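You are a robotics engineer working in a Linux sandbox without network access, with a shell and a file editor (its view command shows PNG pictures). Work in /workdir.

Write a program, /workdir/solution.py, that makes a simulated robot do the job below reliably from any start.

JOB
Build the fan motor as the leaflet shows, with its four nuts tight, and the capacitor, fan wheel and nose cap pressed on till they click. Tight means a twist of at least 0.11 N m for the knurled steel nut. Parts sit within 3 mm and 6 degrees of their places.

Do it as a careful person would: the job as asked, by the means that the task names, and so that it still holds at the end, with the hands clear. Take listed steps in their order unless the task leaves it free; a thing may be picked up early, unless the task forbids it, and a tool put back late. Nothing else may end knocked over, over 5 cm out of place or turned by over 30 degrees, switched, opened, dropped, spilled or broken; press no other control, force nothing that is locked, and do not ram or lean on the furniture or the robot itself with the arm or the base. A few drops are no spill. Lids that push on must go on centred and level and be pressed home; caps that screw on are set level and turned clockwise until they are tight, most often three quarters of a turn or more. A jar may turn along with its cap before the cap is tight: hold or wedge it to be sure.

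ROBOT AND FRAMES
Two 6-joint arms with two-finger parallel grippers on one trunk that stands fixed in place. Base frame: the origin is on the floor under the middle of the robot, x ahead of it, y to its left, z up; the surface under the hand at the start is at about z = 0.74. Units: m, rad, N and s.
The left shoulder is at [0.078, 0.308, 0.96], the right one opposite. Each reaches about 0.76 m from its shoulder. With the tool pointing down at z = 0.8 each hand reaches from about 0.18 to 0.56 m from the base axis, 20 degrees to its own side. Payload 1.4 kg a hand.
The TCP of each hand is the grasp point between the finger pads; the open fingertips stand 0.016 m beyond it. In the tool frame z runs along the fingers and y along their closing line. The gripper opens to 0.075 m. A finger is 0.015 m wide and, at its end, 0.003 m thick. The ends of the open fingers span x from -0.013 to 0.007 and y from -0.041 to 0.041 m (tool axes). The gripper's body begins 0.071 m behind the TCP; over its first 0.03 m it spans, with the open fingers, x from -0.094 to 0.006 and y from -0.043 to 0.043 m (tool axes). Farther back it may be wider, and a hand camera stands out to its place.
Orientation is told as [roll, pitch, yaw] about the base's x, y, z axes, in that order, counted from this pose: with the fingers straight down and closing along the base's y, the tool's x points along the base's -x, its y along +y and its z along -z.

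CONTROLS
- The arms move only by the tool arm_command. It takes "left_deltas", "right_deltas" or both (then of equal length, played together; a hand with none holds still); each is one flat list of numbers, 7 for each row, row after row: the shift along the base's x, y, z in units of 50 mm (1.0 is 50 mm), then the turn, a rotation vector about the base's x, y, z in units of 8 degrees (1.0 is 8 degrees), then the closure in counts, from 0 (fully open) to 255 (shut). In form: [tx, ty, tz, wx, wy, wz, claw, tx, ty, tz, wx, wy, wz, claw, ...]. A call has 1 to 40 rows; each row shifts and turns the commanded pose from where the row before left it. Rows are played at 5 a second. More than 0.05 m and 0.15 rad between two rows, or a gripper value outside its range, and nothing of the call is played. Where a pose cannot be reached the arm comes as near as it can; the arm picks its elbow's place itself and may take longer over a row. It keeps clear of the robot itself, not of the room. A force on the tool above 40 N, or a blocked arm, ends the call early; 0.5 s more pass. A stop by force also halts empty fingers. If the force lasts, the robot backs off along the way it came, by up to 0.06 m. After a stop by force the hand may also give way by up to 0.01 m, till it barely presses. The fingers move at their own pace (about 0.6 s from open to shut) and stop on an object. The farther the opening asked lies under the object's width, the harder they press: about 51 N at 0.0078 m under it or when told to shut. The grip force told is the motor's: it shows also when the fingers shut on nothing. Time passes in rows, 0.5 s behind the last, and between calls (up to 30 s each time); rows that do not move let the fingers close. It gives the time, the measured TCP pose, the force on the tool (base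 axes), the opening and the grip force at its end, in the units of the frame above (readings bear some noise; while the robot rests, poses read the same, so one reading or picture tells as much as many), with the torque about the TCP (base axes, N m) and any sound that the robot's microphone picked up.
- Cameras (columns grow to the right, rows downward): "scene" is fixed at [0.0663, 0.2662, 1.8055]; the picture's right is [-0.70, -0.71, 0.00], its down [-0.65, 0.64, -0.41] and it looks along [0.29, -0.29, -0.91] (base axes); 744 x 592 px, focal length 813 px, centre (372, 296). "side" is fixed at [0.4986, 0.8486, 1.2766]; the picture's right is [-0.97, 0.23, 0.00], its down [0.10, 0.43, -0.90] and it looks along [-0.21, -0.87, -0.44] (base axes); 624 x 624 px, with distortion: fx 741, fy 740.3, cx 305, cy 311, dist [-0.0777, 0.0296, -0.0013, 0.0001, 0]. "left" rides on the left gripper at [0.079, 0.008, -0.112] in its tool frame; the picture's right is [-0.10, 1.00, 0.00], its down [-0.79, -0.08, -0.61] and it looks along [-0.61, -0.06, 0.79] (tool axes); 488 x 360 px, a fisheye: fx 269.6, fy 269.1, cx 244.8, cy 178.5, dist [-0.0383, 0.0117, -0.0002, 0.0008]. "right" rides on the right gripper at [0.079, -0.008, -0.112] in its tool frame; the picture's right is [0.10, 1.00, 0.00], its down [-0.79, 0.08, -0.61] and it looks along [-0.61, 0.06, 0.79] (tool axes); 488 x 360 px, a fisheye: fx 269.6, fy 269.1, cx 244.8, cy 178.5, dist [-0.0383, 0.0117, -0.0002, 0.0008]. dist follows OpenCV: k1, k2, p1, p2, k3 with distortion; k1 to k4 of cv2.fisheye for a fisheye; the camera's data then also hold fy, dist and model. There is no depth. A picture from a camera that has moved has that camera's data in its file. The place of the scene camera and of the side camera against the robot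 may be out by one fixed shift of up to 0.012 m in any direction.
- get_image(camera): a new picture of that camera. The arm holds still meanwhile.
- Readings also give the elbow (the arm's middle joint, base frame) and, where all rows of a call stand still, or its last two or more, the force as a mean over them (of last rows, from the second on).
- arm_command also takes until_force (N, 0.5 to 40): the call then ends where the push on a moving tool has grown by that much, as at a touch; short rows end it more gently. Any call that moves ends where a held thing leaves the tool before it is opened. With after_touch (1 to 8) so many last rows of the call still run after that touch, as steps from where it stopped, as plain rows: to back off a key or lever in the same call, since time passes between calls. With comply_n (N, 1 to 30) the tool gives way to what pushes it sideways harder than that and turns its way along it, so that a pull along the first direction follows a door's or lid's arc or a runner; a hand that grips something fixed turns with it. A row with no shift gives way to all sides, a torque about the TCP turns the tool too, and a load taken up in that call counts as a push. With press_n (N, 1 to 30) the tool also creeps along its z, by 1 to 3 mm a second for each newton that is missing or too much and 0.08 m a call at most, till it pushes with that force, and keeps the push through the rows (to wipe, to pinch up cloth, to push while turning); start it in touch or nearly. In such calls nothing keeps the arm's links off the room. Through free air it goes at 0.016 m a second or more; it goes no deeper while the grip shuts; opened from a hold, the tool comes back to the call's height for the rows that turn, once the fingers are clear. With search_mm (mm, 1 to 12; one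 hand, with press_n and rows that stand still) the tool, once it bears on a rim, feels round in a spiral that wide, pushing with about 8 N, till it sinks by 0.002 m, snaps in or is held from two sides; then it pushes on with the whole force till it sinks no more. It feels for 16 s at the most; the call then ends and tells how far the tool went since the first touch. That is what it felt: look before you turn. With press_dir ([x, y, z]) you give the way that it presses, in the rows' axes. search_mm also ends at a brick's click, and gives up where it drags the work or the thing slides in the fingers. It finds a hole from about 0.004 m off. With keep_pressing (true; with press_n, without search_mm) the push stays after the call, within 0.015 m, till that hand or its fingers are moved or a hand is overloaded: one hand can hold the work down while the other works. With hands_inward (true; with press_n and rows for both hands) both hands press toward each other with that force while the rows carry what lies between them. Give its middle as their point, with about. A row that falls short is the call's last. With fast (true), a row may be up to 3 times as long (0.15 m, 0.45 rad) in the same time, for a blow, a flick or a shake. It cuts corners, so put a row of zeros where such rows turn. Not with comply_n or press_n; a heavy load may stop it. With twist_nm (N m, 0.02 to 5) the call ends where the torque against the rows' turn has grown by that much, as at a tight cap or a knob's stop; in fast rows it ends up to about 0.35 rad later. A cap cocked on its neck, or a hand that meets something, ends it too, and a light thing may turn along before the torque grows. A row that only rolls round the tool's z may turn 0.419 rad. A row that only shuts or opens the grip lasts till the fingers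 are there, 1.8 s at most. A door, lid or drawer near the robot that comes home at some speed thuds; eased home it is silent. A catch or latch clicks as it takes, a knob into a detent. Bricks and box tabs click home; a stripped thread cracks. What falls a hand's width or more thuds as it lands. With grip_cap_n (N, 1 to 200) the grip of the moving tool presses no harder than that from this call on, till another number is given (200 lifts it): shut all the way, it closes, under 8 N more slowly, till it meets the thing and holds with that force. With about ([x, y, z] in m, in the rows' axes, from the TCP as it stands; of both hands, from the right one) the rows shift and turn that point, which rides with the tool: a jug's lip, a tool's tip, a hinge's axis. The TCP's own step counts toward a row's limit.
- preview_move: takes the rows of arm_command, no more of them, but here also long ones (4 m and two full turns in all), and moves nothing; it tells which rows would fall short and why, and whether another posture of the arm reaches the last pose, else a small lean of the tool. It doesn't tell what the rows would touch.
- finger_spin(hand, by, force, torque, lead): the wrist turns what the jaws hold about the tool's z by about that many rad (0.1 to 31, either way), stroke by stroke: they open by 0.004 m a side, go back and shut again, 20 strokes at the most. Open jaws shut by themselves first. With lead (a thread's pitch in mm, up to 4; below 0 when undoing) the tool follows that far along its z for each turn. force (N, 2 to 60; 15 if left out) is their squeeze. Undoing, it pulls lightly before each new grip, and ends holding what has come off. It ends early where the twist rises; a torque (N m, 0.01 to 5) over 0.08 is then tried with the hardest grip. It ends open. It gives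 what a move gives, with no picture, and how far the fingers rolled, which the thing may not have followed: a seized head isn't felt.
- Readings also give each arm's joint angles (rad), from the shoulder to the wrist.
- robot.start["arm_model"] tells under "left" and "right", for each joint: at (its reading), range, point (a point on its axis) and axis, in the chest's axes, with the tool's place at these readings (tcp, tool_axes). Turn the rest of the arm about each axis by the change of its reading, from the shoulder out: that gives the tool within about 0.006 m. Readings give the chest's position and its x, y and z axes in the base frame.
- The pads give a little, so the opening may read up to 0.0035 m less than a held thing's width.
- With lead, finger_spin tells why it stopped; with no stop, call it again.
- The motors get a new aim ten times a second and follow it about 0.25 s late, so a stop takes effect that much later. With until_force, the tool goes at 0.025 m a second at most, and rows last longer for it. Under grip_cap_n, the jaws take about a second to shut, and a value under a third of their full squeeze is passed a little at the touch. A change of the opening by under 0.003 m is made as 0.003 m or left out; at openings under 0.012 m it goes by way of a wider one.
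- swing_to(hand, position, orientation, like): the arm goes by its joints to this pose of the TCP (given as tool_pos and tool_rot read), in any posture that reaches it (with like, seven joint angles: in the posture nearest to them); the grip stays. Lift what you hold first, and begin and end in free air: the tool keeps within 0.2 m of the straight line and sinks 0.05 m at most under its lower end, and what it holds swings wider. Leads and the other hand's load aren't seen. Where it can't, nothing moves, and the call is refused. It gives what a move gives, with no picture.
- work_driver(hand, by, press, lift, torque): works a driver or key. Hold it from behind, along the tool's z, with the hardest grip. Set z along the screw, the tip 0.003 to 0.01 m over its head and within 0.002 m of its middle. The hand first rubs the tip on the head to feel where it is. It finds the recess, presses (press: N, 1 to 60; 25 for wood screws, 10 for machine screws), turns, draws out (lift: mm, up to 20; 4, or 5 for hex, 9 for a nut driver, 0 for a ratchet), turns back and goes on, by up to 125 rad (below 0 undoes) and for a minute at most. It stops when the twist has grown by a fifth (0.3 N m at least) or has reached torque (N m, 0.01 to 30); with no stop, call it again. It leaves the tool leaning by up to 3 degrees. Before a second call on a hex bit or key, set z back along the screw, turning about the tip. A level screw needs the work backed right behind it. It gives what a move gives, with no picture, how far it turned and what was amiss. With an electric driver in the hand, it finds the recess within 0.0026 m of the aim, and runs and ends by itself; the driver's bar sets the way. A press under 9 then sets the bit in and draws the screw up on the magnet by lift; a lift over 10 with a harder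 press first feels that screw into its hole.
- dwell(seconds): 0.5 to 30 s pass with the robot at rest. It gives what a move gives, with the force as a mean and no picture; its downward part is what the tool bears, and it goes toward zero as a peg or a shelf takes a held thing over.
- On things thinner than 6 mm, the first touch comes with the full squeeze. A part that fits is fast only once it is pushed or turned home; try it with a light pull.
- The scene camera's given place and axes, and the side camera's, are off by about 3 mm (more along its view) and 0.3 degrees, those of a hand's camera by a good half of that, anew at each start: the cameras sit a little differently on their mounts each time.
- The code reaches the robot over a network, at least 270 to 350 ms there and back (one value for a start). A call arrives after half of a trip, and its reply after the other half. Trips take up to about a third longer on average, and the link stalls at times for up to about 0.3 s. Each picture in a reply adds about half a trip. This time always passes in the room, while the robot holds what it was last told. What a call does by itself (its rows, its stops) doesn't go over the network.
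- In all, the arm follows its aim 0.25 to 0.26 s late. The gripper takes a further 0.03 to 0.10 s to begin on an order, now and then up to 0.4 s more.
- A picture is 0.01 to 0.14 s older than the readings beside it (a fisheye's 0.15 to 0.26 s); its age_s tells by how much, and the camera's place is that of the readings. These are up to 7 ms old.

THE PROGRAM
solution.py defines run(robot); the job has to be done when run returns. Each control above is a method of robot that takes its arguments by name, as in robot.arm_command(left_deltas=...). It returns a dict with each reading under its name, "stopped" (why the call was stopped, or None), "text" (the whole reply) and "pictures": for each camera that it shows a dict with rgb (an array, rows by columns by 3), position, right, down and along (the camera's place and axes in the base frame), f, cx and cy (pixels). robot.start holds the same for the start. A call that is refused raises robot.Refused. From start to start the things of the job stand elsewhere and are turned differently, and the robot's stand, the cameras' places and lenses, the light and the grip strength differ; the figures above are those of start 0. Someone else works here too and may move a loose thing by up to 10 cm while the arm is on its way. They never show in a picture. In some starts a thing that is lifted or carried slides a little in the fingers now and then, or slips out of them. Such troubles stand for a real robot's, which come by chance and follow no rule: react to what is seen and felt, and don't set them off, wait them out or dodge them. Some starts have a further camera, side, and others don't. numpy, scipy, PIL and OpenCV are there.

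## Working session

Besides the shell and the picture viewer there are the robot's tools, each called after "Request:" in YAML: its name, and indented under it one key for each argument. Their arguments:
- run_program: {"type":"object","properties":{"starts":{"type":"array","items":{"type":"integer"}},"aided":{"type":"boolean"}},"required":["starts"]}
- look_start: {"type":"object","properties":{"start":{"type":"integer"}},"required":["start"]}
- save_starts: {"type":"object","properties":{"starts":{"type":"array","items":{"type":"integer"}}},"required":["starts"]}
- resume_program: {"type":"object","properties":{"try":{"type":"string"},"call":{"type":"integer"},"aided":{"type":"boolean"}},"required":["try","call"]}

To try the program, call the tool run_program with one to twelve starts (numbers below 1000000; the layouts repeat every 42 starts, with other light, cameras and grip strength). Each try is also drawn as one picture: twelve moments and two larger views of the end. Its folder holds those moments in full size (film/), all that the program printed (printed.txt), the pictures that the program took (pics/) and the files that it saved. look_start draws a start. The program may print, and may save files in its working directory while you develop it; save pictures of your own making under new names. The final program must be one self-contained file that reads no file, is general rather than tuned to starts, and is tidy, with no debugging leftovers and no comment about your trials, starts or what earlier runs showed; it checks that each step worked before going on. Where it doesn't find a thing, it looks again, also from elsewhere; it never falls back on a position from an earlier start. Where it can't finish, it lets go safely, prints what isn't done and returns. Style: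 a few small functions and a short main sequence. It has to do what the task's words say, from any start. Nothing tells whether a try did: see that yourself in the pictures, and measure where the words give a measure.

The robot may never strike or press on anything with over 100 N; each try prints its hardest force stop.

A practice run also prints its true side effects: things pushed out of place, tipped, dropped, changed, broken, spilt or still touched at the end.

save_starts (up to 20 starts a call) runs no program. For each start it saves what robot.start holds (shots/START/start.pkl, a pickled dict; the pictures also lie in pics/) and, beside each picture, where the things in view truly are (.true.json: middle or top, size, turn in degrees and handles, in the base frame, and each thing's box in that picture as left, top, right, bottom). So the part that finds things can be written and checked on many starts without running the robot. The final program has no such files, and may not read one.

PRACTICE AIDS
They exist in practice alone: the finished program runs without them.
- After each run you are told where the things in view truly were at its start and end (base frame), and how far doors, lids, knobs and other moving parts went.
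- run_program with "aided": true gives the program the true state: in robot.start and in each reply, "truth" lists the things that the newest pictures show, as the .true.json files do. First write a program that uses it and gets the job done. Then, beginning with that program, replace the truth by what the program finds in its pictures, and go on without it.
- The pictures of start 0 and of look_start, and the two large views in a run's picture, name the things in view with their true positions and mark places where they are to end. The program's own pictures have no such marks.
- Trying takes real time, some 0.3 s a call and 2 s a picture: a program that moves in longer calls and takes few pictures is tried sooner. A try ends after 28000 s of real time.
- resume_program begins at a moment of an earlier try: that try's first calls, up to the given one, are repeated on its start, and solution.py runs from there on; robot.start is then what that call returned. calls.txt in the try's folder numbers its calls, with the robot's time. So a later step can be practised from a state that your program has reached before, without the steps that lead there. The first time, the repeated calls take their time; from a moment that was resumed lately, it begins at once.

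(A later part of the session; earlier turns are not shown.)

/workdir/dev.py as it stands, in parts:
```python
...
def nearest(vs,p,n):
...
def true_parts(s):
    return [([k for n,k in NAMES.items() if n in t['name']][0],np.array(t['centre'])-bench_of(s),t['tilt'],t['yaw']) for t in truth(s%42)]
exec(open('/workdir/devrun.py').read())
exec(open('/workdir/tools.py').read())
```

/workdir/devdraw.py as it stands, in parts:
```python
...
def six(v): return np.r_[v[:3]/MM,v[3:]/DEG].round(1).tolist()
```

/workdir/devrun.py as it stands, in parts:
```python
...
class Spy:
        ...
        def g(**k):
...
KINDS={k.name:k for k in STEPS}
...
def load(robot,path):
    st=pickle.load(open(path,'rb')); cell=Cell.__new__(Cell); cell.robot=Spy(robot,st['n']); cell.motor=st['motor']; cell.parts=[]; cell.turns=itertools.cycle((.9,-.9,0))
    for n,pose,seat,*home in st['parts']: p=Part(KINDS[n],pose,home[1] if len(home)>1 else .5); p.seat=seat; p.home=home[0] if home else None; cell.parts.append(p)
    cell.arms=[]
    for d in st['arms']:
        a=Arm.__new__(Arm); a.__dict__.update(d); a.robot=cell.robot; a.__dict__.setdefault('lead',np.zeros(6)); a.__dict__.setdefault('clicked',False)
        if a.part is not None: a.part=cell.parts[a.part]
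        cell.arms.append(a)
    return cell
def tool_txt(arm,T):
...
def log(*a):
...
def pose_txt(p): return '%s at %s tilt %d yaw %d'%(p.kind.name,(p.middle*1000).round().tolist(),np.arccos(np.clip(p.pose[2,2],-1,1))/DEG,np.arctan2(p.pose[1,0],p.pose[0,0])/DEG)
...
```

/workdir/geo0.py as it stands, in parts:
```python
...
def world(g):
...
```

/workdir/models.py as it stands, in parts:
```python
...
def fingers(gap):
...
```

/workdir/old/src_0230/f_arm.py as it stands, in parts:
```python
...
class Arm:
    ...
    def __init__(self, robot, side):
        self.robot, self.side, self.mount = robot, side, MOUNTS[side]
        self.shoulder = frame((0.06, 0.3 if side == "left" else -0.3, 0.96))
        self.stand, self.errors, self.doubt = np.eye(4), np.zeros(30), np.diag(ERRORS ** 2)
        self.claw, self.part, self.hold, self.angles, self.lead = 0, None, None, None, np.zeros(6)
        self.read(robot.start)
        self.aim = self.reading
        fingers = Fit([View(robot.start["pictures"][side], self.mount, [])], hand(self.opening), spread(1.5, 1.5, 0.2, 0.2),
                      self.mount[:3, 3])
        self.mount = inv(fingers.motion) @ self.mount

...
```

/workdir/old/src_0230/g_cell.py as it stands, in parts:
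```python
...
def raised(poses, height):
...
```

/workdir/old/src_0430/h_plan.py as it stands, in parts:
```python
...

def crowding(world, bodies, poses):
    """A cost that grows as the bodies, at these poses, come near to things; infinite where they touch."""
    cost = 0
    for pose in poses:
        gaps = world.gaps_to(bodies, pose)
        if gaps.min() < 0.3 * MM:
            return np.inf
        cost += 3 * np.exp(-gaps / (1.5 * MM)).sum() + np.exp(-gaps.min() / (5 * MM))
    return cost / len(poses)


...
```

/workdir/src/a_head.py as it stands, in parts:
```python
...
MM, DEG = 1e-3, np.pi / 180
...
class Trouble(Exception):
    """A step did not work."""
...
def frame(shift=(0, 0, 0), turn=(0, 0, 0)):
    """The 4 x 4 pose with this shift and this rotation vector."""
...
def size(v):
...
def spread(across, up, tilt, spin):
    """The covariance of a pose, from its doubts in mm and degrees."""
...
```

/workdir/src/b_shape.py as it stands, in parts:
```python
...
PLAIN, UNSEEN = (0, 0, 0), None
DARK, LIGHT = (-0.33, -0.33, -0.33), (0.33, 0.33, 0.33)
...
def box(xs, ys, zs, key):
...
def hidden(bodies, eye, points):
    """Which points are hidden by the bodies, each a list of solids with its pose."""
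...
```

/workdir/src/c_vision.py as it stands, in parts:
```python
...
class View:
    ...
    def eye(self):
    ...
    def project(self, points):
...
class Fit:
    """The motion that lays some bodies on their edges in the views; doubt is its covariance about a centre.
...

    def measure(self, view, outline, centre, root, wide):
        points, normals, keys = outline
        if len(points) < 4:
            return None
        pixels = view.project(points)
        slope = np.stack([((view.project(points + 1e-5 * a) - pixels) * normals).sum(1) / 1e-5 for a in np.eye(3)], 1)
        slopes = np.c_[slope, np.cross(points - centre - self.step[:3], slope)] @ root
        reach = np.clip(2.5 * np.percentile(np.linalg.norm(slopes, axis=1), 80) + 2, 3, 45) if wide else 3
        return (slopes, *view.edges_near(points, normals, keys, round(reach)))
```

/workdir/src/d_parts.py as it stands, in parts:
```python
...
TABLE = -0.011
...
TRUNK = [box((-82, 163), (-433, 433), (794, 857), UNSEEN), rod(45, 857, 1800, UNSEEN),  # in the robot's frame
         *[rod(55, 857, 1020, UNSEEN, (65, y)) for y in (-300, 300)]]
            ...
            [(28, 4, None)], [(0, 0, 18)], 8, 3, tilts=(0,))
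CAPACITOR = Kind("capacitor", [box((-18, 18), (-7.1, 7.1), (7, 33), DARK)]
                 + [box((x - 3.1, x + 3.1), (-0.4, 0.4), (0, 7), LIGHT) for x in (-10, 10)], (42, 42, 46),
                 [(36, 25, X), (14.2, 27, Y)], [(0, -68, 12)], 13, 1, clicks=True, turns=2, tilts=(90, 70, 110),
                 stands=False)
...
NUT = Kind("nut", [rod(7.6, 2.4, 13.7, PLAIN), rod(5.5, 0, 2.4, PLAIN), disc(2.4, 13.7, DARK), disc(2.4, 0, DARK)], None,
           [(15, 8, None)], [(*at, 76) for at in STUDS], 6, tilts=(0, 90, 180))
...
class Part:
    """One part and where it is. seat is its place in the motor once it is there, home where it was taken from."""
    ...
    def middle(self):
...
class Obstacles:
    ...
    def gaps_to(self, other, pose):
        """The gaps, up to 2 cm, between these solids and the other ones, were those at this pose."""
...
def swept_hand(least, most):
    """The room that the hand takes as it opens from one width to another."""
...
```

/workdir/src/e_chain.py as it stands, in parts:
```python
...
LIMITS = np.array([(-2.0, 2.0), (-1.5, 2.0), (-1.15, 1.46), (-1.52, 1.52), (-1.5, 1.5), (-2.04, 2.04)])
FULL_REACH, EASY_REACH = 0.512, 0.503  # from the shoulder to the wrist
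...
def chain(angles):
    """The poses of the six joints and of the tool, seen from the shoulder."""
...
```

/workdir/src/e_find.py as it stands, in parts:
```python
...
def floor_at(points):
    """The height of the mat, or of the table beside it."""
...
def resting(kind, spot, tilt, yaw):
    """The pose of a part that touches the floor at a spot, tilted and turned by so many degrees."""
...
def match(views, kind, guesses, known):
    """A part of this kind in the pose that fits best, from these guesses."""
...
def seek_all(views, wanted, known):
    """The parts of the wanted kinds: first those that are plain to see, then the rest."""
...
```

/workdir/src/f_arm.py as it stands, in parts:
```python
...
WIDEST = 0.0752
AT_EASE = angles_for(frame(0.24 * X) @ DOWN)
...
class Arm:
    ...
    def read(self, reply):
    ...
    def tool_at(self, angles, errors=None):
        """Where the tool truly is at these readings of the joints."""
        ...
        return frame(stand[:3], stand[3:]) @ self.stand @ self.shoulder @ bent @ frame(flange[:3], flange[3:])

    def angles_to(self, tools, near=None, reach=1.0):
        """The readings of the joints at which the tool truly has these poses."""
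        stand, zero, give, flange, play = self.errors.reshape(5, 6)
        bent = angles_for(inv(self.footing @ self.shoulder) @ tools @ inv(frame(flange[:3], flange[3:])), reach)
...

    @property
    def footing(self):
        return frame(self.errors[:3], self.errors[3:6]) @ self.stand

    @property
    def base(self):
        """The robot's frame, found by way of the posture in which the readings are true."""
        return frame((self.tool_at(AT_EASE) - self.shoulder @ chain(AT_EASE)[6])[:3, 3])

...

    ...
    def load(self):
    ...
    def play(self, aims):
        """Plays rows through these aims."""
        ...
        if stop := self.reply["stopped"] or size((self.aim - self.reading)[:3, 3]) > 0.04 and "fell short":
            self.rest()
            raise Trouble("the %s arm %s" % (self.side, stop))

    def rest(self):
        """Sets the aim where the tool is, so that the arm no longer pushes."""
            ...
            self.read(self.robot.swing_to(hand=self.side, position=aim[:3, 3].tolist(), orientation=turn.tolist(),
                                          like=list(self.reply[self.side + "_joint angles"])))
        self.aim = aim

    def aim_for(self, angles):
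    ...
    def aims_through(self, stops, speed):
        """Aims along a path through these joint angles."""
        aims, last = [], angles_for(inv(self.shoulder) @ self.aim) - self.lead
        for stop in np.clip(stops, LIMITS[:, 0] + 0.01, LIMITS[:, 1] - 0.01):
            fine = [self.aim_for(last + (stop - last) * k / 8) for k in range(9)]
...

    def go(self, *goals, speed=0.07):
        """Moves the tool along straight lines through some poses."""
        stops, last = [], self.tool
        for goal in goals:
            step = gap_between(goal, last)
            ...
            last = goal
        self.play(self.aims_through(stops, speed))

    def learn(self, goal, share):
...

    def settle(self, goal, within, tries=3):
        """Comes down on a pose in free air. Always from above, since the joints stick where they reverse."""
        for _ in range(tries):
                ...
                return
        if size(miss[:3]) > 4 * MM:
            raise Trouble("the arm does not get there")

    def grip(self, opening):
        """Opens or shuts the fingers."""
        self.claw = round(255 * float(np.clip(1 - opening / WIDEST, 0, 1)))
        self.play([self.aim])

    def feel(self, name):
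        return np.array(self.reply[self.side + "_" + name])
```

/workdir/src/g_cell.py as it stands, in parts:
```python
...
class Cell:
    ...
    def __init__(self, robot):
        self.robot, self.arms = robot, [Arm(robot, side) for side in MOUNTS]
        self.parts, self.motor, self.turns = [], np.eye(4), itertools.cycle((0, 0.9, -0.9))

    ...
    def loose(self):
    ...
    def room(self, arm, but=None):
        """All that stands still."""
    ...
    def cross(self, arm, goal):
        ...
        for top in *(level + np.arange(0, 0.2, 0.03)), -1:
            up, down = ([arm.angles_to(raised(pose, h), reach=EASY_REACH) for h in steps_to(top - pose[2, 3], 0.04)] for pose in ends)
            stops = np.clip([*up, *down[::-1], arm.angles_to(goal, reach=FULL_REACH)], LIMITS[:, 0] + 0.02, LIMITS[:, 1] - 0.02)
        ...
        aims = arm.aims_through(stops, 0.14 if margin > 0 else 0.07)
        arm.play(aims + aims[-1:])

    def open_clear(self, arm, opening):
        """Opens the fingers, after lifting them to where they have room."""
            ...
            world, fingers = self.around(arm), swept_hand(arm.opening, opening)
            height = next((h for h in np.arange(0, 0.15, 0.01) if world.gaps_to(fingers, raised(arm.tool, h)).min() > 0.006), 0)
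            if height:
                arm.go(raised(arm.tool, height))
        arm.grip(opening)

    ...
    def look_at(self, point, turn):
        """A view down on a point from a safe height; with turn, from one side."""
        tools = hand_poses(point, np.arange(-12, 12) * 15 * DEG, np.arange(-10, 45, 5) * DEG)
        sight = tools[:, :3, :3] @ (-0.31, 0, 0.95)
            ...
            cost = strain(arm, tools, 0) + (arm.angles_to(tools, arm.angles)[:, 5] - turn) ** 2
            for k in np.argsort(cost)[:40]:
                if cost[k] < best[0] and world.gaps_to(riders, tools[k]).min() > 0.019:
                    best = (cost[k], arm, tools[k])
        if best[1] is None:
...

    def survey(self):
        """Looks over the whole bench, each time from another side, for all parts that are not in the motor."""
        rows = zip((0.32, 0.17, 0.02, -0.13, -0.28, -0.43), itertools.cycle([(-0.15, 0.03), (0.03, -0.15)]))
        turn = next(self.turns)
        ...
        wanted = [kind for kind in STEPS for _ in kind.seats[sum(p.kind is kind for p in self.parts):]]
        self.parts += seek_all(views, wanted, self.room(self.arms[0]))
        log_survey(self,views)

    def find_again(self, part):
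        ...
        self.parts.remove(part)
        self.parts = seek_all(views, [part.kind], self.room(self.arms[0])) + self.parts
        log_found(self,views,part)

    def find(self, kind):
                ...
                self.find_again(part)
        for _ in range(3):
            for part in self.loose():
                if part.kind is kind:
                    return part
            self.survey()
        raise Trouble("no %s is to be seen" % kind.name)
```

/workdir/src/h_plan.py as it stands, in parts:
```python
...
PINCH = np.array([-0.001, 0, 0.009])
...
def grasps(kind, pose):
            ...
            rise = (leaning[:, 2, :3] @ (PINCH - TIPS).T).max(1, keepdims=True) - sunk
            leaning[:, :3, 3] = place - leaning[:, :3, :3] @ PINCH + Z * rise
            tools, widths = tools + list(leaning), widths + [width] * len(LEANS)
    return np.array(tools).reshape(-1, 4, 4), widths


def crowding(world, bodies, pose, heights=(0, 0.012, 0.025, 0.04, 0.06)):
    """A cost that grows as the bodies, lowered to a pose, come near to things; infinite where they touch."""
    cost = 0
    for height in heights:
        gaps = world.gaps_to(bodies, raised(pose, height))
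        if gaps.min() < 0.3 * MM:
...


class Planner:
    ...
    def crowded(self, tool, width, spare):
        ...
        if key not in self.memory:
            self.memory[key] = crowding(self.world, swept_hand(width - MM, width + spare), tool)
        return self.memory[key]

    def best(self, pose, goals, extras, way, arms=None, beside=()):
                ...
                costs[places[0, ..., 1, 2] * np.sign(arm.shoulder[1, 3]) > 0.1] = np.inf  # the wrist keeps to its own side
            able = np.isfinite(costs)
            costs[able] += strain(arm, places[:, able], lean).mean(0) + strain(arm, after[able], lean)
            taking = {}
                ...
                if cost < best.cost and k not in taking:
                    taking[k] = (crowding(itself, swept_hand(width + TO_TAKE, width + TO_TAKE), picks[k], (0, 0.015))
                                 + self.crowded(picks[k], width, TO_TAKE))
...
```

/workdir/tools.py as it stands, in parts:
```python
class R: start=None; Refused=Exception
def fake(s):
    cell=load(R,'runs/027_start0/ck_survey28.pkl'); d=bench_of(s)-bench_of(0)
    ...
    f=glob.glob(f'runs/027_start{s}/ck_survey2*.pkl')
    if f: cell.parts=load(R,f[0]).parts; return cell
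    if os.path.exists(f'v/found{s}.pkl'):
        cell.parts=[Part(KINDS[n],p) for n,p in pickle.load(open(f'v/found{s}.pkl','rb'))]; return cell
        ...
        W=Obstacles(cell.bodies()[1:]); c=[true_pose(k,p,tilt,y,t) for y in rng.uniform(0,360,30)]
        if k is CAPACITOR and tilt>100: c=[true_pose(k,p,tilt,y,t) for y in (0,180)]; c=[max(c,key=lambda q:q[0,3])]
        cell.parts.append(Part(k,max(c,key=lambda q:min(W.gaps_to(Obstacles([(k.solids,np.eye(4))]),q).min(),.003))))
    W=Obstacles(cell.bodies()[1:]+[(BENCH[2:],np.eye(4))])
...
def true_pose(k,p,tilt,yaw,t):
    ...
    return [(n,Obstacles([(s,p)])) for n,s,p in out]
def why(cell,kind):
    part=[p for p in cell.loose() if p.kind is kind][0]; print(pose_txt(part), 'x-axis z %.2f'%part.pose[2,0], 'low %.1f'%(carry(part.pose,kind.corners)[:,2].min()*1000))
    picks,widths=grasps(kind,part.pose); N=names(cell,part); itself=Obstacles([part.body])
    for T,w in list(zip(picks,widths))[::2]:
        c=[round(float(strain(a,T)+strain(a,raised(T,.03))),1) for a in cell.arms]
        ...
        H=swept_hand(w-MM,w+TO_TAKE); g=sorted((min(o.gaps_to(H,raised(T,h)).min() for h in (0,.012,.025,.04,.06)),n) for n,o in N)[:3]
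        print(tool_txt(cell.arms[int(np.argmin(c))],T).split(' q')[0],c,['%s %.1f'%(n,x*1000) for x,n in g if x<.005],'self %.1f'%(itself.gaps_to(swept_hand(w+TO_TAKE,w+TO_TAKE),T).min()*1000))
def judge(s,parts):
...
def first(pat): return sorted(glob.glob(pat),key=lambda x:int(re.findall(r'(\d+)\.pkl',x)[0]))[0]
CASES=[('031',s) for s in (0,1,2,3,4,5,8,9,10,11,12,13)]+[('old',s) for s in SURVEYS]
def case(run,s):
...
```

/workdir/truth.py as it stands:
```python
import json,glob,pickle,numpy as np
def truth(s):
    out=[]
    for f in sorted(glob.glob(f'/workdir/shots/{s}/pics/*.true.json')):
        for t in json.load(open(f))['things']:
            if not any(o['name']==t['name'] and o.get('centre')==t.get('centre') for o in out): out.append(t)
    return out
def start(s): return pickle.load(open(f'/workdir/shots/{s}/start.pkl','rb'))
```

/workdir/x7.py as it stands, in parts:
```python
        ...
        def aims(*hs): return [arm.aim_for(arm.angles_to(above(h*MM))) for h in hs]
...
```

```bash
cd /workdir && python3 - <<'E'
import re
s=open('tools.py').read()
s=s.replace("def fake(s):","def fake(s,found=True):")
s=s.replace("    if f: cell.parts","    if f and found: cell.parts").replace("    if os.path.exists(f'v/found{s}.pkl'):","    if found and os.path.exists(f'v/found{s}.pkl'):")
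s=s.replace("        if k is CAPACITOR and tilt>100: c=[true_pose(k,p,tilt,y,t) for y in (0,180)]; c=[max(c,key=lambda q:q[0,3])]\n","        if k is CAPACITOR and abs(tilt-90)>5: c=[true_pose(k,p,tilt,y,t) for y in (0,180)]; c=[max(c,key=lambda q:q[0,2]*np.sign(90-tilt))]\n        if k is NUT: c=[true_pose(k,p,tilt,yaw,t)]\n")
s=s.replace("def why(cell,kind):\n    part=[p for p in cell.loose() if p.kind is kind][0];","def why(cell,kind,at=None):\n    part=min([p for p in cell.loose() if p.kind is kind],key=lambda p:size(p.middle[:2]*1000-at) if at else 0);")
s=s.replace("list(zip(picks,widths))[::2]:","list(zip(picks,widths))[::1]:")
s=s.replace("        print(tool_txt(cell.arms[int(np.argmin(c))],T)","        if g[0][0]>-.004: print(tool_txt(cell.arms[int(np.argmin(c))],T)")
open('tools.py','w').write(s)
E
cat > t42.py <<'E'
exec(open('dev.py').read())
for s,at in ((16,(-205,-363)),(7,(-222,-198)),(30,(-223,-33)),(30,(-221,-205))):
    cell=fake(s,False); print('==',s, cell.arms[0].base[:3,3]); why(cell,NUT,at)
E
python3 t42.py | cut -c1-150 | awk 'NR<90'
```

```text
== 16 [-0.38924588  0.06006637 -0.75090145]
nut at [-205.0, -363.0, -3.0] tilt 0 yaw -43 x-axis z 0.00 low -10.9
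right head -43 lean -14 [inf, 0.5] ['bench0 -3.7', 'bench1 2.6', 'trunk 3.8'] self 5.9
right head -43 lean -9 [inf, 0.9] ['bench0 -3.8', 'bench1 2.6', 'trunk 3.0'] self 5.9
right head -28 lean -29 [inf, 0.8] ['bench0 -3.8', 'nut 0.1', 'bench1 2.6'] self 5.9
right head -28 lean -25 [inf, 0.4] ['bench0 -3.4', 'bench1 2.6', 'nut 3.1'] self 5.9
right head -28 lean -19 [inf, 0.3] ['bench0 -3.8', 'bench1 2.6', 'trunk 4.3'] self 6.0
right head -28 lean -14 [inf, 0.5] ['bench0 -3.7', 'bench1 2.6', 'trunk 3.9'] self 6.0
right head -28 lean -10 [inf, 0.8] ['bench0 -3.2', 'bench1 2.6', 'trunk 4.8'] self 5.9
right head -28 lean -5 [inf, 1.5] ['bench0 -2.8', 'bench1 2.6'] self 5.9
right head -28 lean 0 [inf, 2.4] ['bench0 -2.4', 'bench1 2.6', 'trunk 4.7'] self 5.9
right head -13 lean -29 [inf, 0.8] ['bench0 -3.7', 'nut -0.8', 'bench1 2.6'] self 5.9
right head -13 lean -25 [inf, 0.4] ['bench0 -2.9', 'bench1 2.6', 'nut 3.6'] self 5.9
right head -13 lean -20 [inf, 0.3] ['bench0 -2.0', 'bench1 2.6'] self 5.9
right head -13 lean -14 [inf, 0.4] ['bench0 -1.2', 'bench1 2.6'] self 5.9
right head -13 lean -10 [inf, 0.8] ['bench0 -1.3', 'bench1 2.6'] self 5.9
right head -13 lean -5 [inf, 1.5] ['bench0 -1.5', 'bench1 2.6'] self 5.9
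right head -13 lean 0 [inf, 2.4] ['bench0 -1.7', 'bench1 2.6'] self 5.9
right head -13 lean 5 [inf, 1.6] ['trunk -2.2', 'bench0 -1.0', 'bench1 2.6'] self 5.9
right head 1 lean -29 [inf, 0.8] ['bench0 -2.6', 'nut -0.9', 'bench1 2.6'] self 5.9
right head 1 lean -25 [inf, 0.4] ['bench0 -2.3', 'bench1 2.6', 'nut 3.9'] self 5.9
right head 1 lean -20 [inf, 0.3] ['bench0 -1.4', 'bench1 2.6'] self 5.9
right head 1 lean -15 [inf, 0.5] ['bench0 -1.6', 'bench1 2.6'] self 5.9
right head 1 lean -10 [inf, 0.9] ['bench0 -1.4', 'bench1 2.6'] self 5.9
right head 1 lean -5 [inf, 1.5] ['bench0 -1.0', 'bench1 2.6'] self 5.9
right head 1 lean 0 [inf, 2.5] ['bench0 -0.7', 'bench1 2.6'] self 5.9
right head 1 lean 5 [inf, 1.6] ['trunk -2.2', 'bench0 0.3', 'bench1 2.6'] self 5.9
right head 16 lean -29 [inf, 0.8] ['bench0 -3.8', 'nut -0.9', 'nut 1.3'] self 5.9
right head 16 lean -25 [inf, 0.5] ['bench0 -2.9', 'nut 1.9', 'bench1 2.6'] self 5.9
right head 16 lean -20 [inf, 0.4] ['bench0 -2.0', 'bench1 2.6'] self 5.9
right head 16 lean -14 [inf, 0.5] ['bench0 -1.9', 'bench1 2.6'] self 5.9
right head 16 lean -10 [inf, 0.9] ['bench0 -2.2', 'bench1 2.6'] self 5.9
right head 16 lean -5 [inf, 1.6] ['bench0 -2.5', 'bench1 2.6', 'trunk 4.9'] self 5.9
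right head 16 lean 0 [inf, 2.6] ['bench0 -2.4', 'trunk -1.4', 'bench1 2.6'] self 5.9
right head 32 lean -29 [inf, 0.9] ['bench0 -3.8', 'nut -0.8', 'nut 2.1'] self 5.9
right head 32 lean -14 [inf, 0.6] ['bench0 -3.7', 'bench1 2.6', 'trunk 4.9'] self 5.9
right head 32 lean -10 [inf, 1.0] ['bench0 -3.2', 'trunk -0.7', 'bench1 2.6'] self 5.9
== 7 [-0.38861657  0.11006238 -0.75094901]
nut at [-222.0, -198.0, -5.0] tilt 180 yaw -156 x-axis z 0.00 low -10.9
== 30 [-0.38924588  0.06006637 -0.75090145]
nut at [-223.0, -33.0, -5.0] tilt 180 yaw 25 x-axis z 0.00 low -10.9
== 30 [-0.38924588  0.06006637 -0.75090145]
nut at [-221.0, -205.0, -5.0] tilt 180 yaw -85 x-axis z 0.00 low -10.9
```

```bash
cd /workdir && cat devdraw.py && cat > t43.py <<'E'
exec(open('dev.py').read())
ims=[]
for run,s in [('old',49),('old',30),('old',78),('old',73),('old',57),('031',13)]:
    vs,known=case(run,s)
    for k,p,tilt,yaw in true_parts(s):
        if k is NUT and p[2]<0:
            near=nearest(vs,p,4); txt=''
            for tl in (0,180,90):
                g=[(resting(NUT,np.array([*p[:2],TABLE]),tl,yaw),spread(3,.5,.5,20 if tl==90 else .1))]
                m=match(vs,NUT,g,known); txt+=' %d:%.2f(%.1f)'%(tl,m.quality,size((m.middle-p)[:2])*1000)
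            print(s,(p*1000).round(),tilt,len(near),txt)
            for v in (near+near+near)[:3]:
                c=v.project(p).astype(int); im=cv2.getRectSubPix(v.lens['rgb'],(48,48),tuple(map(float,c))); im=cv2.resize(im[...,::-1],(144,144),interpolation=cv2.INTER_CUBIC).copy()
                cv2.putText(im,'%d t%d'%(s,tilt),(2,12),0,.4,(0,255,255),1); ims.append(im)
while len(ims)%9: ims.append(ims[0]*0)
cv2.imwrite('v/a.png',np.vstack([np.hstack(ims[i:i+9]) for i in range(0,len(ims),9)]))
E
python3 t43.py
```

```text
def draw(view,groups,s=2,crop=None,others=[],flip=True):
    im=cv2.resize(np.ascontiguousarray(view.lens['rgb'][...,::-1]),None,fx=s,fy=s,interpolation=cv2.INTER_CUBIC)
    for n,bodies in enumerate(groups):
        if not bodies: continue
        P,N,K=view.outline(bodies,others)
        for p in view.project(P): cv2.circle(im,(int(((p[0]+.5)*s-.5)*16),int(((p[1]+.5)*s-.5)*16)),12,[(255,0,255),(0,255,0),(255,255,0),(0,0,255)][n%4],-1,cv2.LINE_AA,4)
    if crop is not None:
        (u,v),w,h=view.project(np.array(crop[0])),crop[1],crop[2]
        u=int(np.clip(u,w,488-w)); v=int(np.clip(v,h,360-h)); im=im[int((v-h)*s):int((v+h)*s),int((u-w)*s):int((u+w)*s)]
    return np.ascontiguousarray(im[::-1,::-1]) if flip else im
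def six(v): return np.r_[v[:3]/MM,v[3:]/DEG].round(1).tolist()
49 [-222. -198.   -4.] 180 3  0:0.16(3.0) 180:0.17(1.4) 90:0.21(2.2)
30 [-223.  -33.   -4.] 180 4  0:0.28(1.3) 180:0.33(1.4) 90:0.20(0.9)
30 [-221. -205.   -4.] 180 2  0:0.20(1.2) 180:0.20(2.0) 90:0.25(0.5)
30 [ -68. -441.   -4.] 90 4  0:0.27(1.0) 180:0.32(1.0) 90:0.34(2.2)
78 [-221.   68.   -4.] 180 4  0:0.48(0.8) 180:0.47(0.7) 90:0.41(1.0)
78 [-193. -437.   -4.] 180 3  0:0.40(3.5) 180:0.41(2.7) 90:0.27(3.6)
78 [ -98. -437.   -4.] 0 4  0:0.41(1.6) 180:0.38(2.6) 90:0.26(1.2)
73 [-204.   36.   -4.] 90 4  0:0.25(1.7) 180:0.30(4.4) 90:0.41(0.4)
73 [-213. -303.   -4.] 90 3  0:0.28(1.7) 180:0.29(1.6) 90:0.43(1.7)
57 [-210. -390.   -4.] 90 3  0:0.32(1.9) 180:0.32(1.0) 90:0.51(1.2)
57 [-157. -436.   -4.] 0 3  0:0.58(1.8) 180:0.42(1.3) 90:0.29(1.1)
13 [-203.  -33.   -4.] 0 4  0:0.63(0.3) 180:0.42(0.8) 90:0.35(1.4)
13 [ -53. -427.   -4.] 0 4  0:0.46(1.8) 180:0.42(1.0) 90:0.27(1.9)
13 [-161. -425.   -4.] 0 4  0:0.58(2.3) 180:0.41(1.3) 90:0.31(3.0)
```

View /workdir/v/a.png

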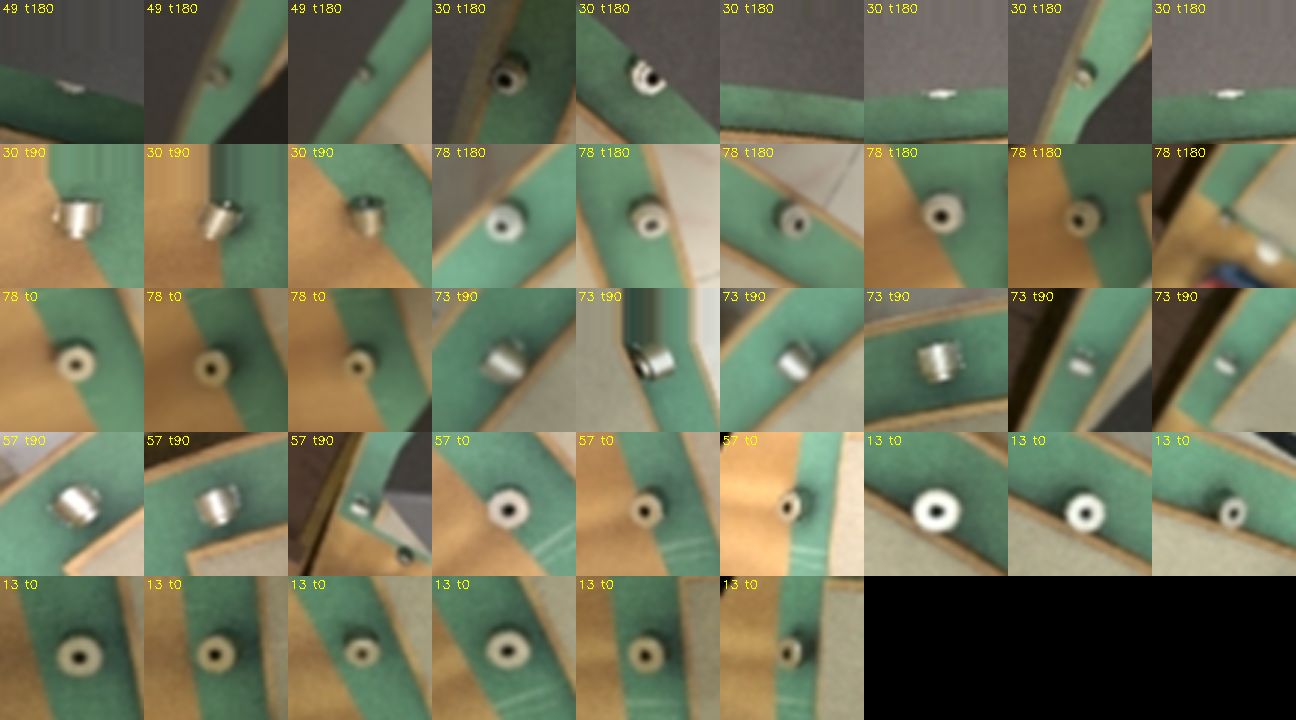

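View /workdir/runs/032_start0/s_11nut.jpg

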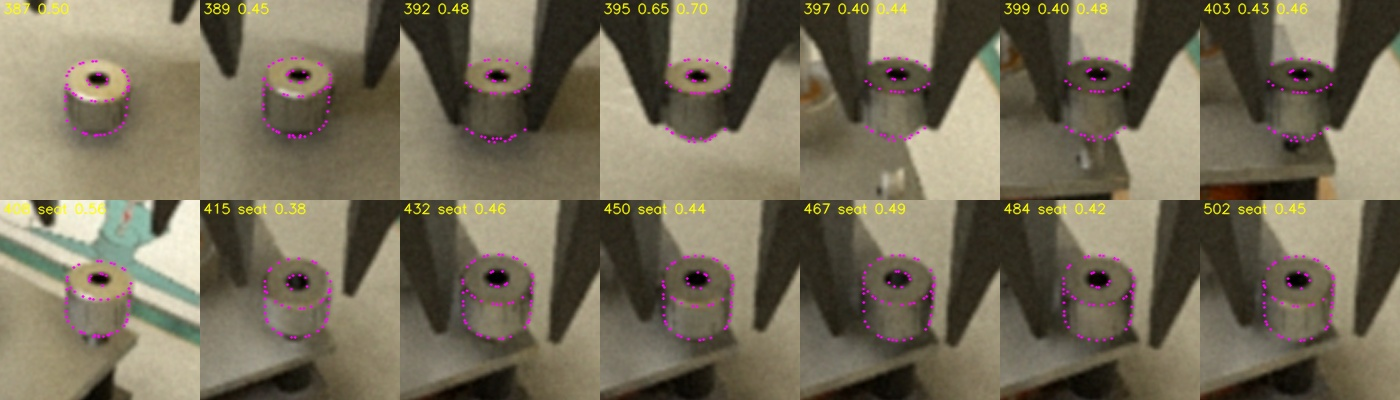

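```bash
cd /workdir && cat > t43.py <<'E'
exec(open('dev.py').read())
ims=[]
FL=frame((0,0,.04),X*np.pi)
for run,s in [('old',48),('old',58),('old',60),('old',70),('old',78),('old',49),('old',73),('031',2),('031',1)]:
    vs,known=case(run,s)
    part=[Part(KINDS[n],p) for n,p in pickle.load(open(f'v/found{s}.pkl','rb')) if n=='capacitor'][0]
    p=part.middle; near=nearest(vs,p,4)
    qs=[match(vs,CAPACITOR,[(q,spread(1,1,2,2))],known) for q in (part.pose,part.pose@FL)]
    print(s,pose_txt(part),[t[2] for t in true_parts(s) if t[0] is CAPACITOR],['%.2f'%m.quality for m in qs])
    for v in (near+near+near)[:3]:
        c=v.project(p).astype(int); im=cv2.getRectSubPix(v.lens['rgb'],(76,76),tuple(map(float,c))); im=cv2.resize(im[...,::-1],(152,152),interpolation=cv2.INTER_CUBIC).copy()
        cv2.putText(im,'%d'%(s),(2,12),0,.4,(0,255,255),1); ims.append(im)
while len(ims)%9: ims.append(ims[0]*0)
A=np.vstack([np.hstack(ims[i:i+9]) for i in range(0,len(ims),9)])
B=np.vstack([cv2.imread(f'runs/032_start{s}/s_01capacitor.jpg')[:200,:1368] for s in (0,2,8)])
cv2.imwrite('v/a.png',np.vstack([A,B]))
E
python3 t43.py
```

```text
48 capacitor at [-204.0, -129.0, 4.0] tilt 112 yaw -109 [113] ['0.47', '0.40']
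58 capacitor at [-207.0, 129.0, 2.0] tilt 67 yaw 91 [116] ['0.48', '0.33']
60 capacitor at [-203.0, -5.0, 3.0] tilt 54 yaw 89 [127] ['0.53', '0.43']
70 capacitor at [-208.0, -73.0, 2.0] tilt 65 yaw 90 [64] ['0.52', '0.41']
78 capacitor at [-206.0, -56.0, 2.0] tilt 120 yaw -88 [119] ['0.56', '0.45']
49 capacitor at [-194.0, 5.0, 7.0] tilt 91 yaw -106 [90] ['0.47', '0.41']
73 capacitor at [-178.0, -122.0, 7.0] tilt 89 yaw 57 [90] ['0.65', '0.58']
2 capacitor at [-189.0, 9.0, 7.0] tilt 91 yaw 99 [90] ['0.67', '0.59']
1 capacitor at [-6.0, -169.0, 7.0] tilt 83 yaw -99 [90] ['0.66', '0.49']
```

View /workdir/v/a.png

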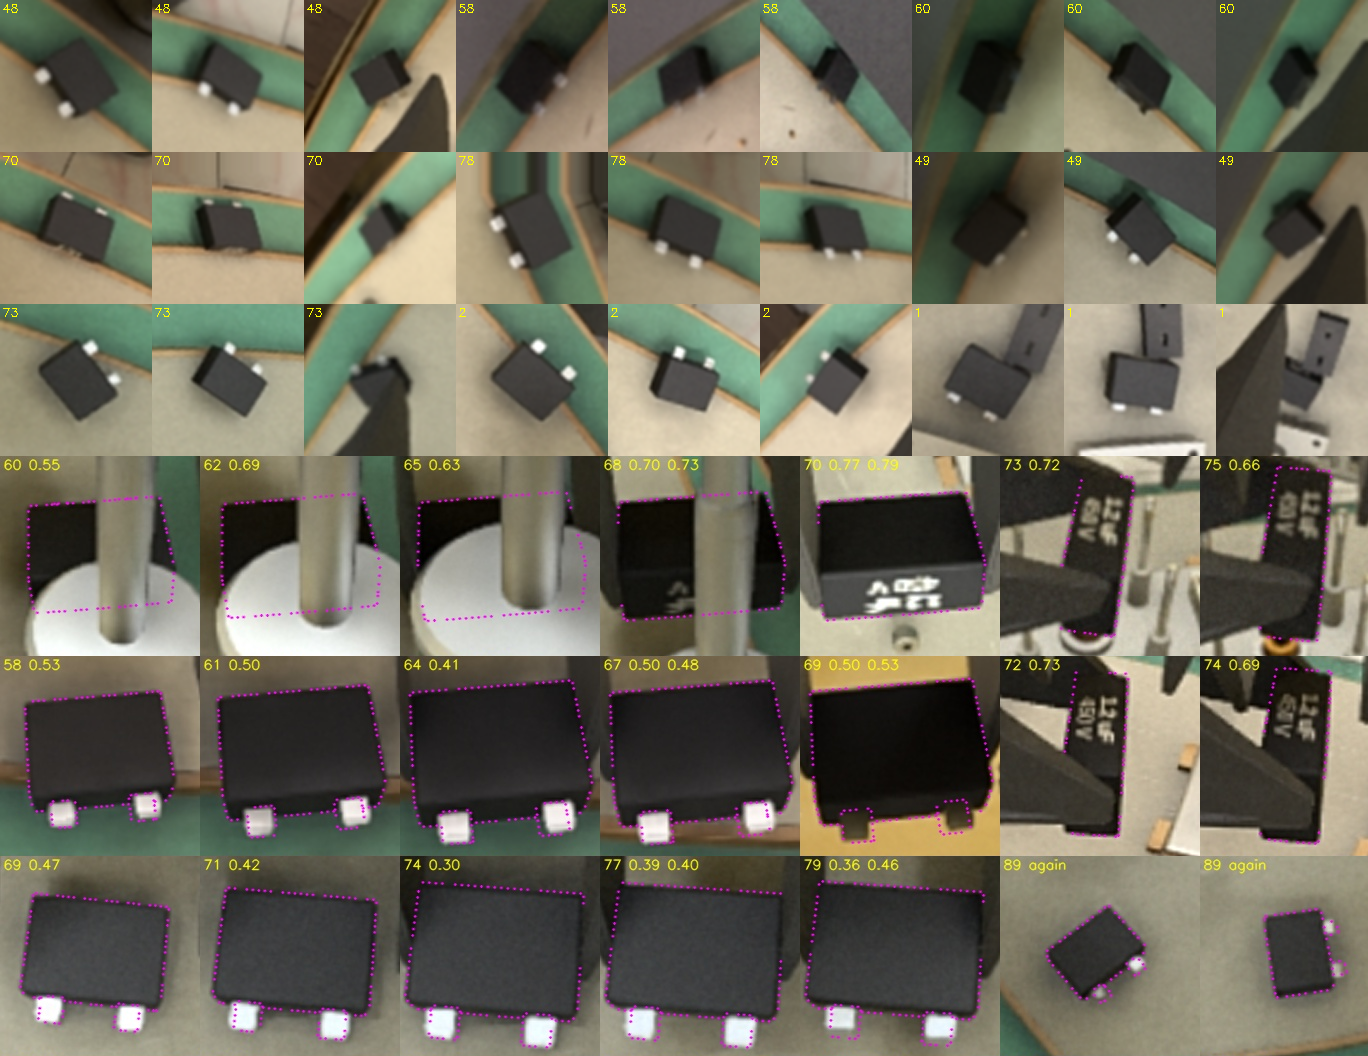

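```bash
cd /workdir && cat > t44.py <<'E'
exec(open('dev.py').read())
FL=frame((0,0,.04),X*np.pi)
tabs={key:[box((x - 3.1, x + 3.1), (-0.4, 0.4), (0, 7), key) for x in (-10, 10)] for key in (LIGHT,PLAIN)}
for run,s in CASES:
    vs,known=case(run,s)
    part=[Part(KINDS[n],p) for n,p in pickle.load(open(f'v/found{s}.pkl','rb')) if n=='capacitor'][0]
    if part.pose[2,2]>.9: continue
    p=part.middle; near=nearest(vs,p,4); txt=''
    for key in tabs:
        for q in (part.pose,part.pose@FL):
            f=Fit(near,[(tabs[key],q)],spread(.4,.4,.3,.3),p,known+[(CAPACITOR.solids[:1],q)],30); txt+='  %.2f/%d=%4.1f'%(f.quality,f.count,(f.quality-.2)*f.count)
        txt+=' |'
    print(s,pose_txt(part)[13:],[t[2] for t in true_parts(s) if t[0] is CAPACITOR],txt)
E
python3 t44.py
```

```text
0 [-177.0, 12.0, 7.0] tilt 90 yaw 173 [90]   0.45/23= 5.8  0.01/32=-6.0 |  0.55/43=14.9  0.09/43=-4.7 |
1 [-6.0, -169.0, 7.0] tilt 83 yaw -99 [90]   0.51/17= 5.3  0.04/52=-8.5 |  0.48/24= 6.8  0.20/80= 0.1 |
2 [-189.0, 9.0, 7.0] tilt 91 yaw 99 [90]   0.56/49=17.8  0.00/32=-6.3 |  0.59/64=24.8  0.03/44=-7.3 |
3 [-113.0, -158.0, 7.0] tilt 92 yaw 124 [90]   0.48/32= 9.0  0.05/32=-4.7 |  0.45/49=12.4  0.09/44=-4.9 |
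5 [-179.0, -64.0, 7.0] tilt 86 yaw -69 [90]   0.30/28= 2.7  0.08/36=-4.3 |  0.36/43= 7.0  0.08/56=-6.5 |
8 [-143.0, -163.0, 7.0] tilt 92 yaw 68 [90]   0.41/44= 9.4  0.01/14=-2.7 |  0.46/56=14.5  0.06/26=-3.6 |
9 [-23.0, -118.0, 7.0] tilt 94 yaw -169 [90]   0.55/49=17.4  0.06/36=-5.2 |  0.58/61=23.2  0.05/47=-6.8 |
11 [-184.0, -34.0, 7.0] tilt 92 yaw 127 [90]   0.44/37= 8.8  0.01/30=-5.8 |  0.43/51=11.8  0.08/46=-5.6 |
13 [-83.0, -159.0, 7.0] tilt 85 yaw -96 [90]   0.48/20= 5.7  0.07/40=-5.3 |  0.52/23= 7.4  0.24/51= 2.0 |
45 [-113.0, -158.0, 7.0] tilt 93 yaw 124 [90]   0.55/44=15.4  0.01/18=-3.5 |  0.52/65=20.5  0.13/25=-1.8 |
48 [-204.0, -129.0, 4.0] tilt 112 yaw -109 [113]   0.33/40= 5.0  0.00/20=-4.0 |  0.48/61=16.8  0.07/32=-4.2 |
49 [-194.0, 5.0, 7.0] tilt 91 yaw -106 [90]   0.27/35= 2.6  0.03/45=-7.5 |  0.36/48= 7.6  0.07/65=-8.2 |
58 [-207.0, 129.0, 2.0] tilt 67 yaw 91 [116]   0.00/0=-0.0  0.16/28=-1.1 |  0.00/0=-0.0  0.32/46= 5.7 |
60 [-203.0, -5.0, 3.0] tilt 54 yaw 89 [127]   0.00/15=-3.0  0.06/49=-7.1 |  0.18/24=-0.6  0.22/62= 1.3 |
61 [-113.0, -158.0, 8.0] tilt 90 yaw 25 [90]   0.45/27= 6.9  0.03/33=-5.7 |  0.48/44=12.1  0.11/51=-4.8 |
70 [-208.0, -73.0, 2.0] tilt 65 yaw 90 [64]   0.28/19= 1.5  0.06/46=-6.4 |  0.36/25= 3.9  0.17/72=-1.8 |
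73 [-178.0, -122.0, 7.0] tilt 89 yaw 57 [90]   0.52/43=13.8  0.14/23=-1.5 |  0.50/56=16.8  0.08/32=-3.9 |
78 [-206.0, -56.0, 2.0] tilt 120 yaw -88 [119]   0.55/54=19.0  0.00/21=-4.1 |  0.57/81=29.8  0.04/31=-5.0 |
```

```bash
cd /workdir && cp -r src src_032 && python3 - <<'E'
def sub(f,a,b,n=1):
    s=open(f).read(); assert s.count(a)>=1,(f,a); assert n==0 or s.count(a)==n,(f,a,s.count(a)); open(f,'w').write(s.replace(a,b))
# evidence
sub('src/c_vision.py','''    def measure(self, view''','''    @property
    def evidence(self):
        """How many more outline points lie on edges than would by chance."""
        return (self.quality - 0.2) * self.count

    def measure(self, view''')
sub('src/d_parts.py','(-0.4, 0.4), (0, 7), LIGHT)','(-0.4, 0.4), (0, 7), PLAIN)')
# arm
sub('src/f_arm.py','''            self.rest()
            raise Trouble("the %s arm %s" % (self.side, stop))''','''            self.aim = self.reading
            self.rest()
            raise Trouble("the %s arm %s" % (self.side, stop))''')
sub('src/f_arm.py','''                                          like=list(self.reply[self.side + "_joint angles"])))
        self.aim = aim
''','''                                          like=list(self.reply[self.side + "_joint angles"])))
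            self.aim = aim
''')
sub('src/f_arm.py','''        for stop in np.clip(stops, LIMITS''','''        for stop in np.clip(np.reshape(stops, (-1, 6)), LIMITS''')
sub('src/f_arm.py','''    def go(self, *goals, speed=0.07):
        """Moves the tool along straight lines through some poses."""
        stops, last = [], self.tool
''','''    def go(self, *goals, speed=0.07, opening=None):
        """Moves the tool along straight lines through some poses; with an opening, sets the fingers to it first."""
        stops, last = [], self.tool
        if opening is not None:
            self.claw = round(255 * float(np.clip(1 - opening / WIDEST, 0, 1)))
''')
sub('src/f_arm.py','''        self.play(self.aims_through(stops, speed))
''','''        self.play([self.aim] * (opening is not None) + self.aims_through(stops, speed))

    def above(self, pose, height):
        """A tool pose so much higher; beside the robot's trunk also farther out."""
        return frame((0.6 * height * (pose[0, 3] < self.base[0, 3] + 0.185), 0, height)) @ pose
''')
sub('src/f_arm.py','''    def settle(self, goal, within, tries=3):
        """Comes down on a pose in free air. Always from above, since the joints stick where they reverse."""''','''    def settle(self, goal, within, tries=3):
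        """Comes down on a pose in free air, from above since the joints stick where they reverse. Tells whether it is near."""''')
sub('src/f_arm.py','''                return
        if size(miss[:3]) > 4 * MM:
            raise Trouble("the arm does not get there")

    def grip(self, opening):
        """Opens or shuts the fingers."""
        self.claw = round(255 * float(np.clip(1 - opening / WIDEST, 0, 1)))
        self.play([self.aim])
''','''                break
        log('   settle',six(miss)[:3],'lead',(self.lead/DEG).round(1))
        return size(miss[:3]) < 4 * MM
''')
# cell
sub('src/g_cell.py','''arm.angles_to(raised(pose, h), reach=EASY_REACH)''','''arm.angles_to(arm.above(pose, h), reach=EASY_REACH)''')
sub('src/g_cell.py','''        arm.play(aims + aims[-1:])
''','''        arm.play(aims + aims[-1:])
        arm.lead += 0.8 * (stops[-1] - arm.angles)
''')
sub('src/g_cell.py','''world.gaps_to(fingers, raised(arm.tool, h))''','''world.gaps_to(fingers, arm.above(arm.tool, h))''')
sub('src/g_cell.py','''                arm.go(raised(arm.tool, height))
        arm.grip(opening)''','''                arm.go(arm.above(arm.tool, height))
        arm.go(opening=opening)''')
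sub('src/g_cell.py','''                if cost[k] < best[0] and world.gaps_to(riders, tools[k]).min() > 0.019:
                    best = (cost[k], arm, tools[k])''','''                if cost[k] >= best[0]:
                    break
                screened = hidden([(TRUNK, arm.base)], (tools[k] @ arm.mount)[:3, 3], point[None] - 0.008 * X)[0]
                if not screened and world.gaps_to(riders, tools[k]).min() > 0.019:
                    best = (cost[k], arm, tools[k])''')
sub('src/g_cell.py','for k in np.argsort(cost)[:40]:','for k in np.argsort(cost):')
sub('src/g_cell.py','np.arange(-10, 45, 5) * DEG','np.arange(-25, 45, 5) * DEG')
sub('src/g_cell.py','[(-0.15, 0.03), (0.03, -0.15)]','[(-0.205, 0.01), (0.01, -0.205)]')
sub('src/g_cell.py','''self.parts, self.motor, self.turns = [], np.eye(4), itertools.cycle((0, 0.9, -0.9))''','''self.parts, self.duds, self.motor, self.turns = [], [], np.eye(4), itertools.cycle((0, 0.9, -0.9))''')
sub('src/g_cell.py','''seek_all(views, wanted, self.room(self.arms[0]))''','''seek_all(views, wanted, self.room(self.arms[0]) + self.duds)''')
sub('src/g_cell.py','''seek_all(views, [part.kind], self.room(self.arms[0]))''','''seek_all(views, [part.kind], self.room(self.arms[0]) + self.duds)''')
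sub('src/g_cell.py','''        for _ in range(3):
            for part in self.loose():
                if part.kind is kind:
                    return part
            self.survey()
''','''        for surveys in range(4):
            for part in self.loose():
                if part.kind is kind:
                    return part
            if surveys > 1:
                self.duds = []
            self.survey()
''')
# planner
sub('src/h_plan.py','''            leaning[:, :3, 3] = place - leaning[:, :3, :3] @ PINCH + Z * rise
''','''            step = (floor_at(place - 0.016 * back) - floor_at(place + 0.016 * back)) * (place[2] < 0)  # keeps off the mat's edge
            leaning[:, :3, 3] = place - leaning[:, :3, :3] @ PINCH + Z * (rise + 0.18 * abs(step)) + 0.27 * step * back
''')
sub('src/h_plan.py','''def crowding(world, bodies, pose, heights=(0, 0.012, 0.025, 0.04, 0.06)):
    """A cost that grows as the bodies, lowered to a pose, come near to things; infinite where they touch."""
    cost = 0
    for height in heights:
        gaps = world.gaps_to(bodies, raised(pose, height))''','''def crowding(world, bodies, poses):
    """A cost that grows as the bodies, on a way through some poses, come near to things; infinite where they touch."""
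    cost = 0
    for pose in poses:
        gaps = world.gaps_to(bodies, pose)''')
sub('src/h_plan.py','''            self.memory[key] = crowding(self.world, swept_hand(width - MM, width + spare), tool)''','''            way = (self.cell.arms[0].above(tool, height) for height in (0, 0.012, 0.025, 0.04, 0.06))
            self.memory[key] = crowding(self.world, swept_hand(width - MM, width + spare), way)''')
sub('src/h_plan.py','''picks[k], (0, 0.015))''','''[picks[k], raised(picks[k], 0.015)])''')
sub('src/h_plan.py','''            able = np.isfinite(costs)
''','''            if len(turns) > 1:
                costs[:, picks[:, 2, 0] > -0.1] = np.inf  # only a view from the side shows which way up a nut is
            able = np.isfinite(costs)
''')
# base cached
sub('src/f_arm.py','''        return frame((self.tool_at(AT_EASE) - self.shoulder @ chain(AT_EASE)[6])[:3, 3])''','''        return frame((self.tool_at(AT_EASE) - self.shoulder @ chain(AT_EASE)[6])[:3, 3])''')
sub('devrun.py','cell.parts=[]; cell.turns','cell.parts=[]; cell.duds=[]; cell.turns')
E
cat > t45.py <<'E'
exec(open('dev.py').read())
import timeit
cell=fake(0); a=cell.arms[0]
print(timeit.timeit(lambda:a.base,number=100)*10,'ms')
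E
python3 t45.py
```

```text
1.9039515300028143 ms
```

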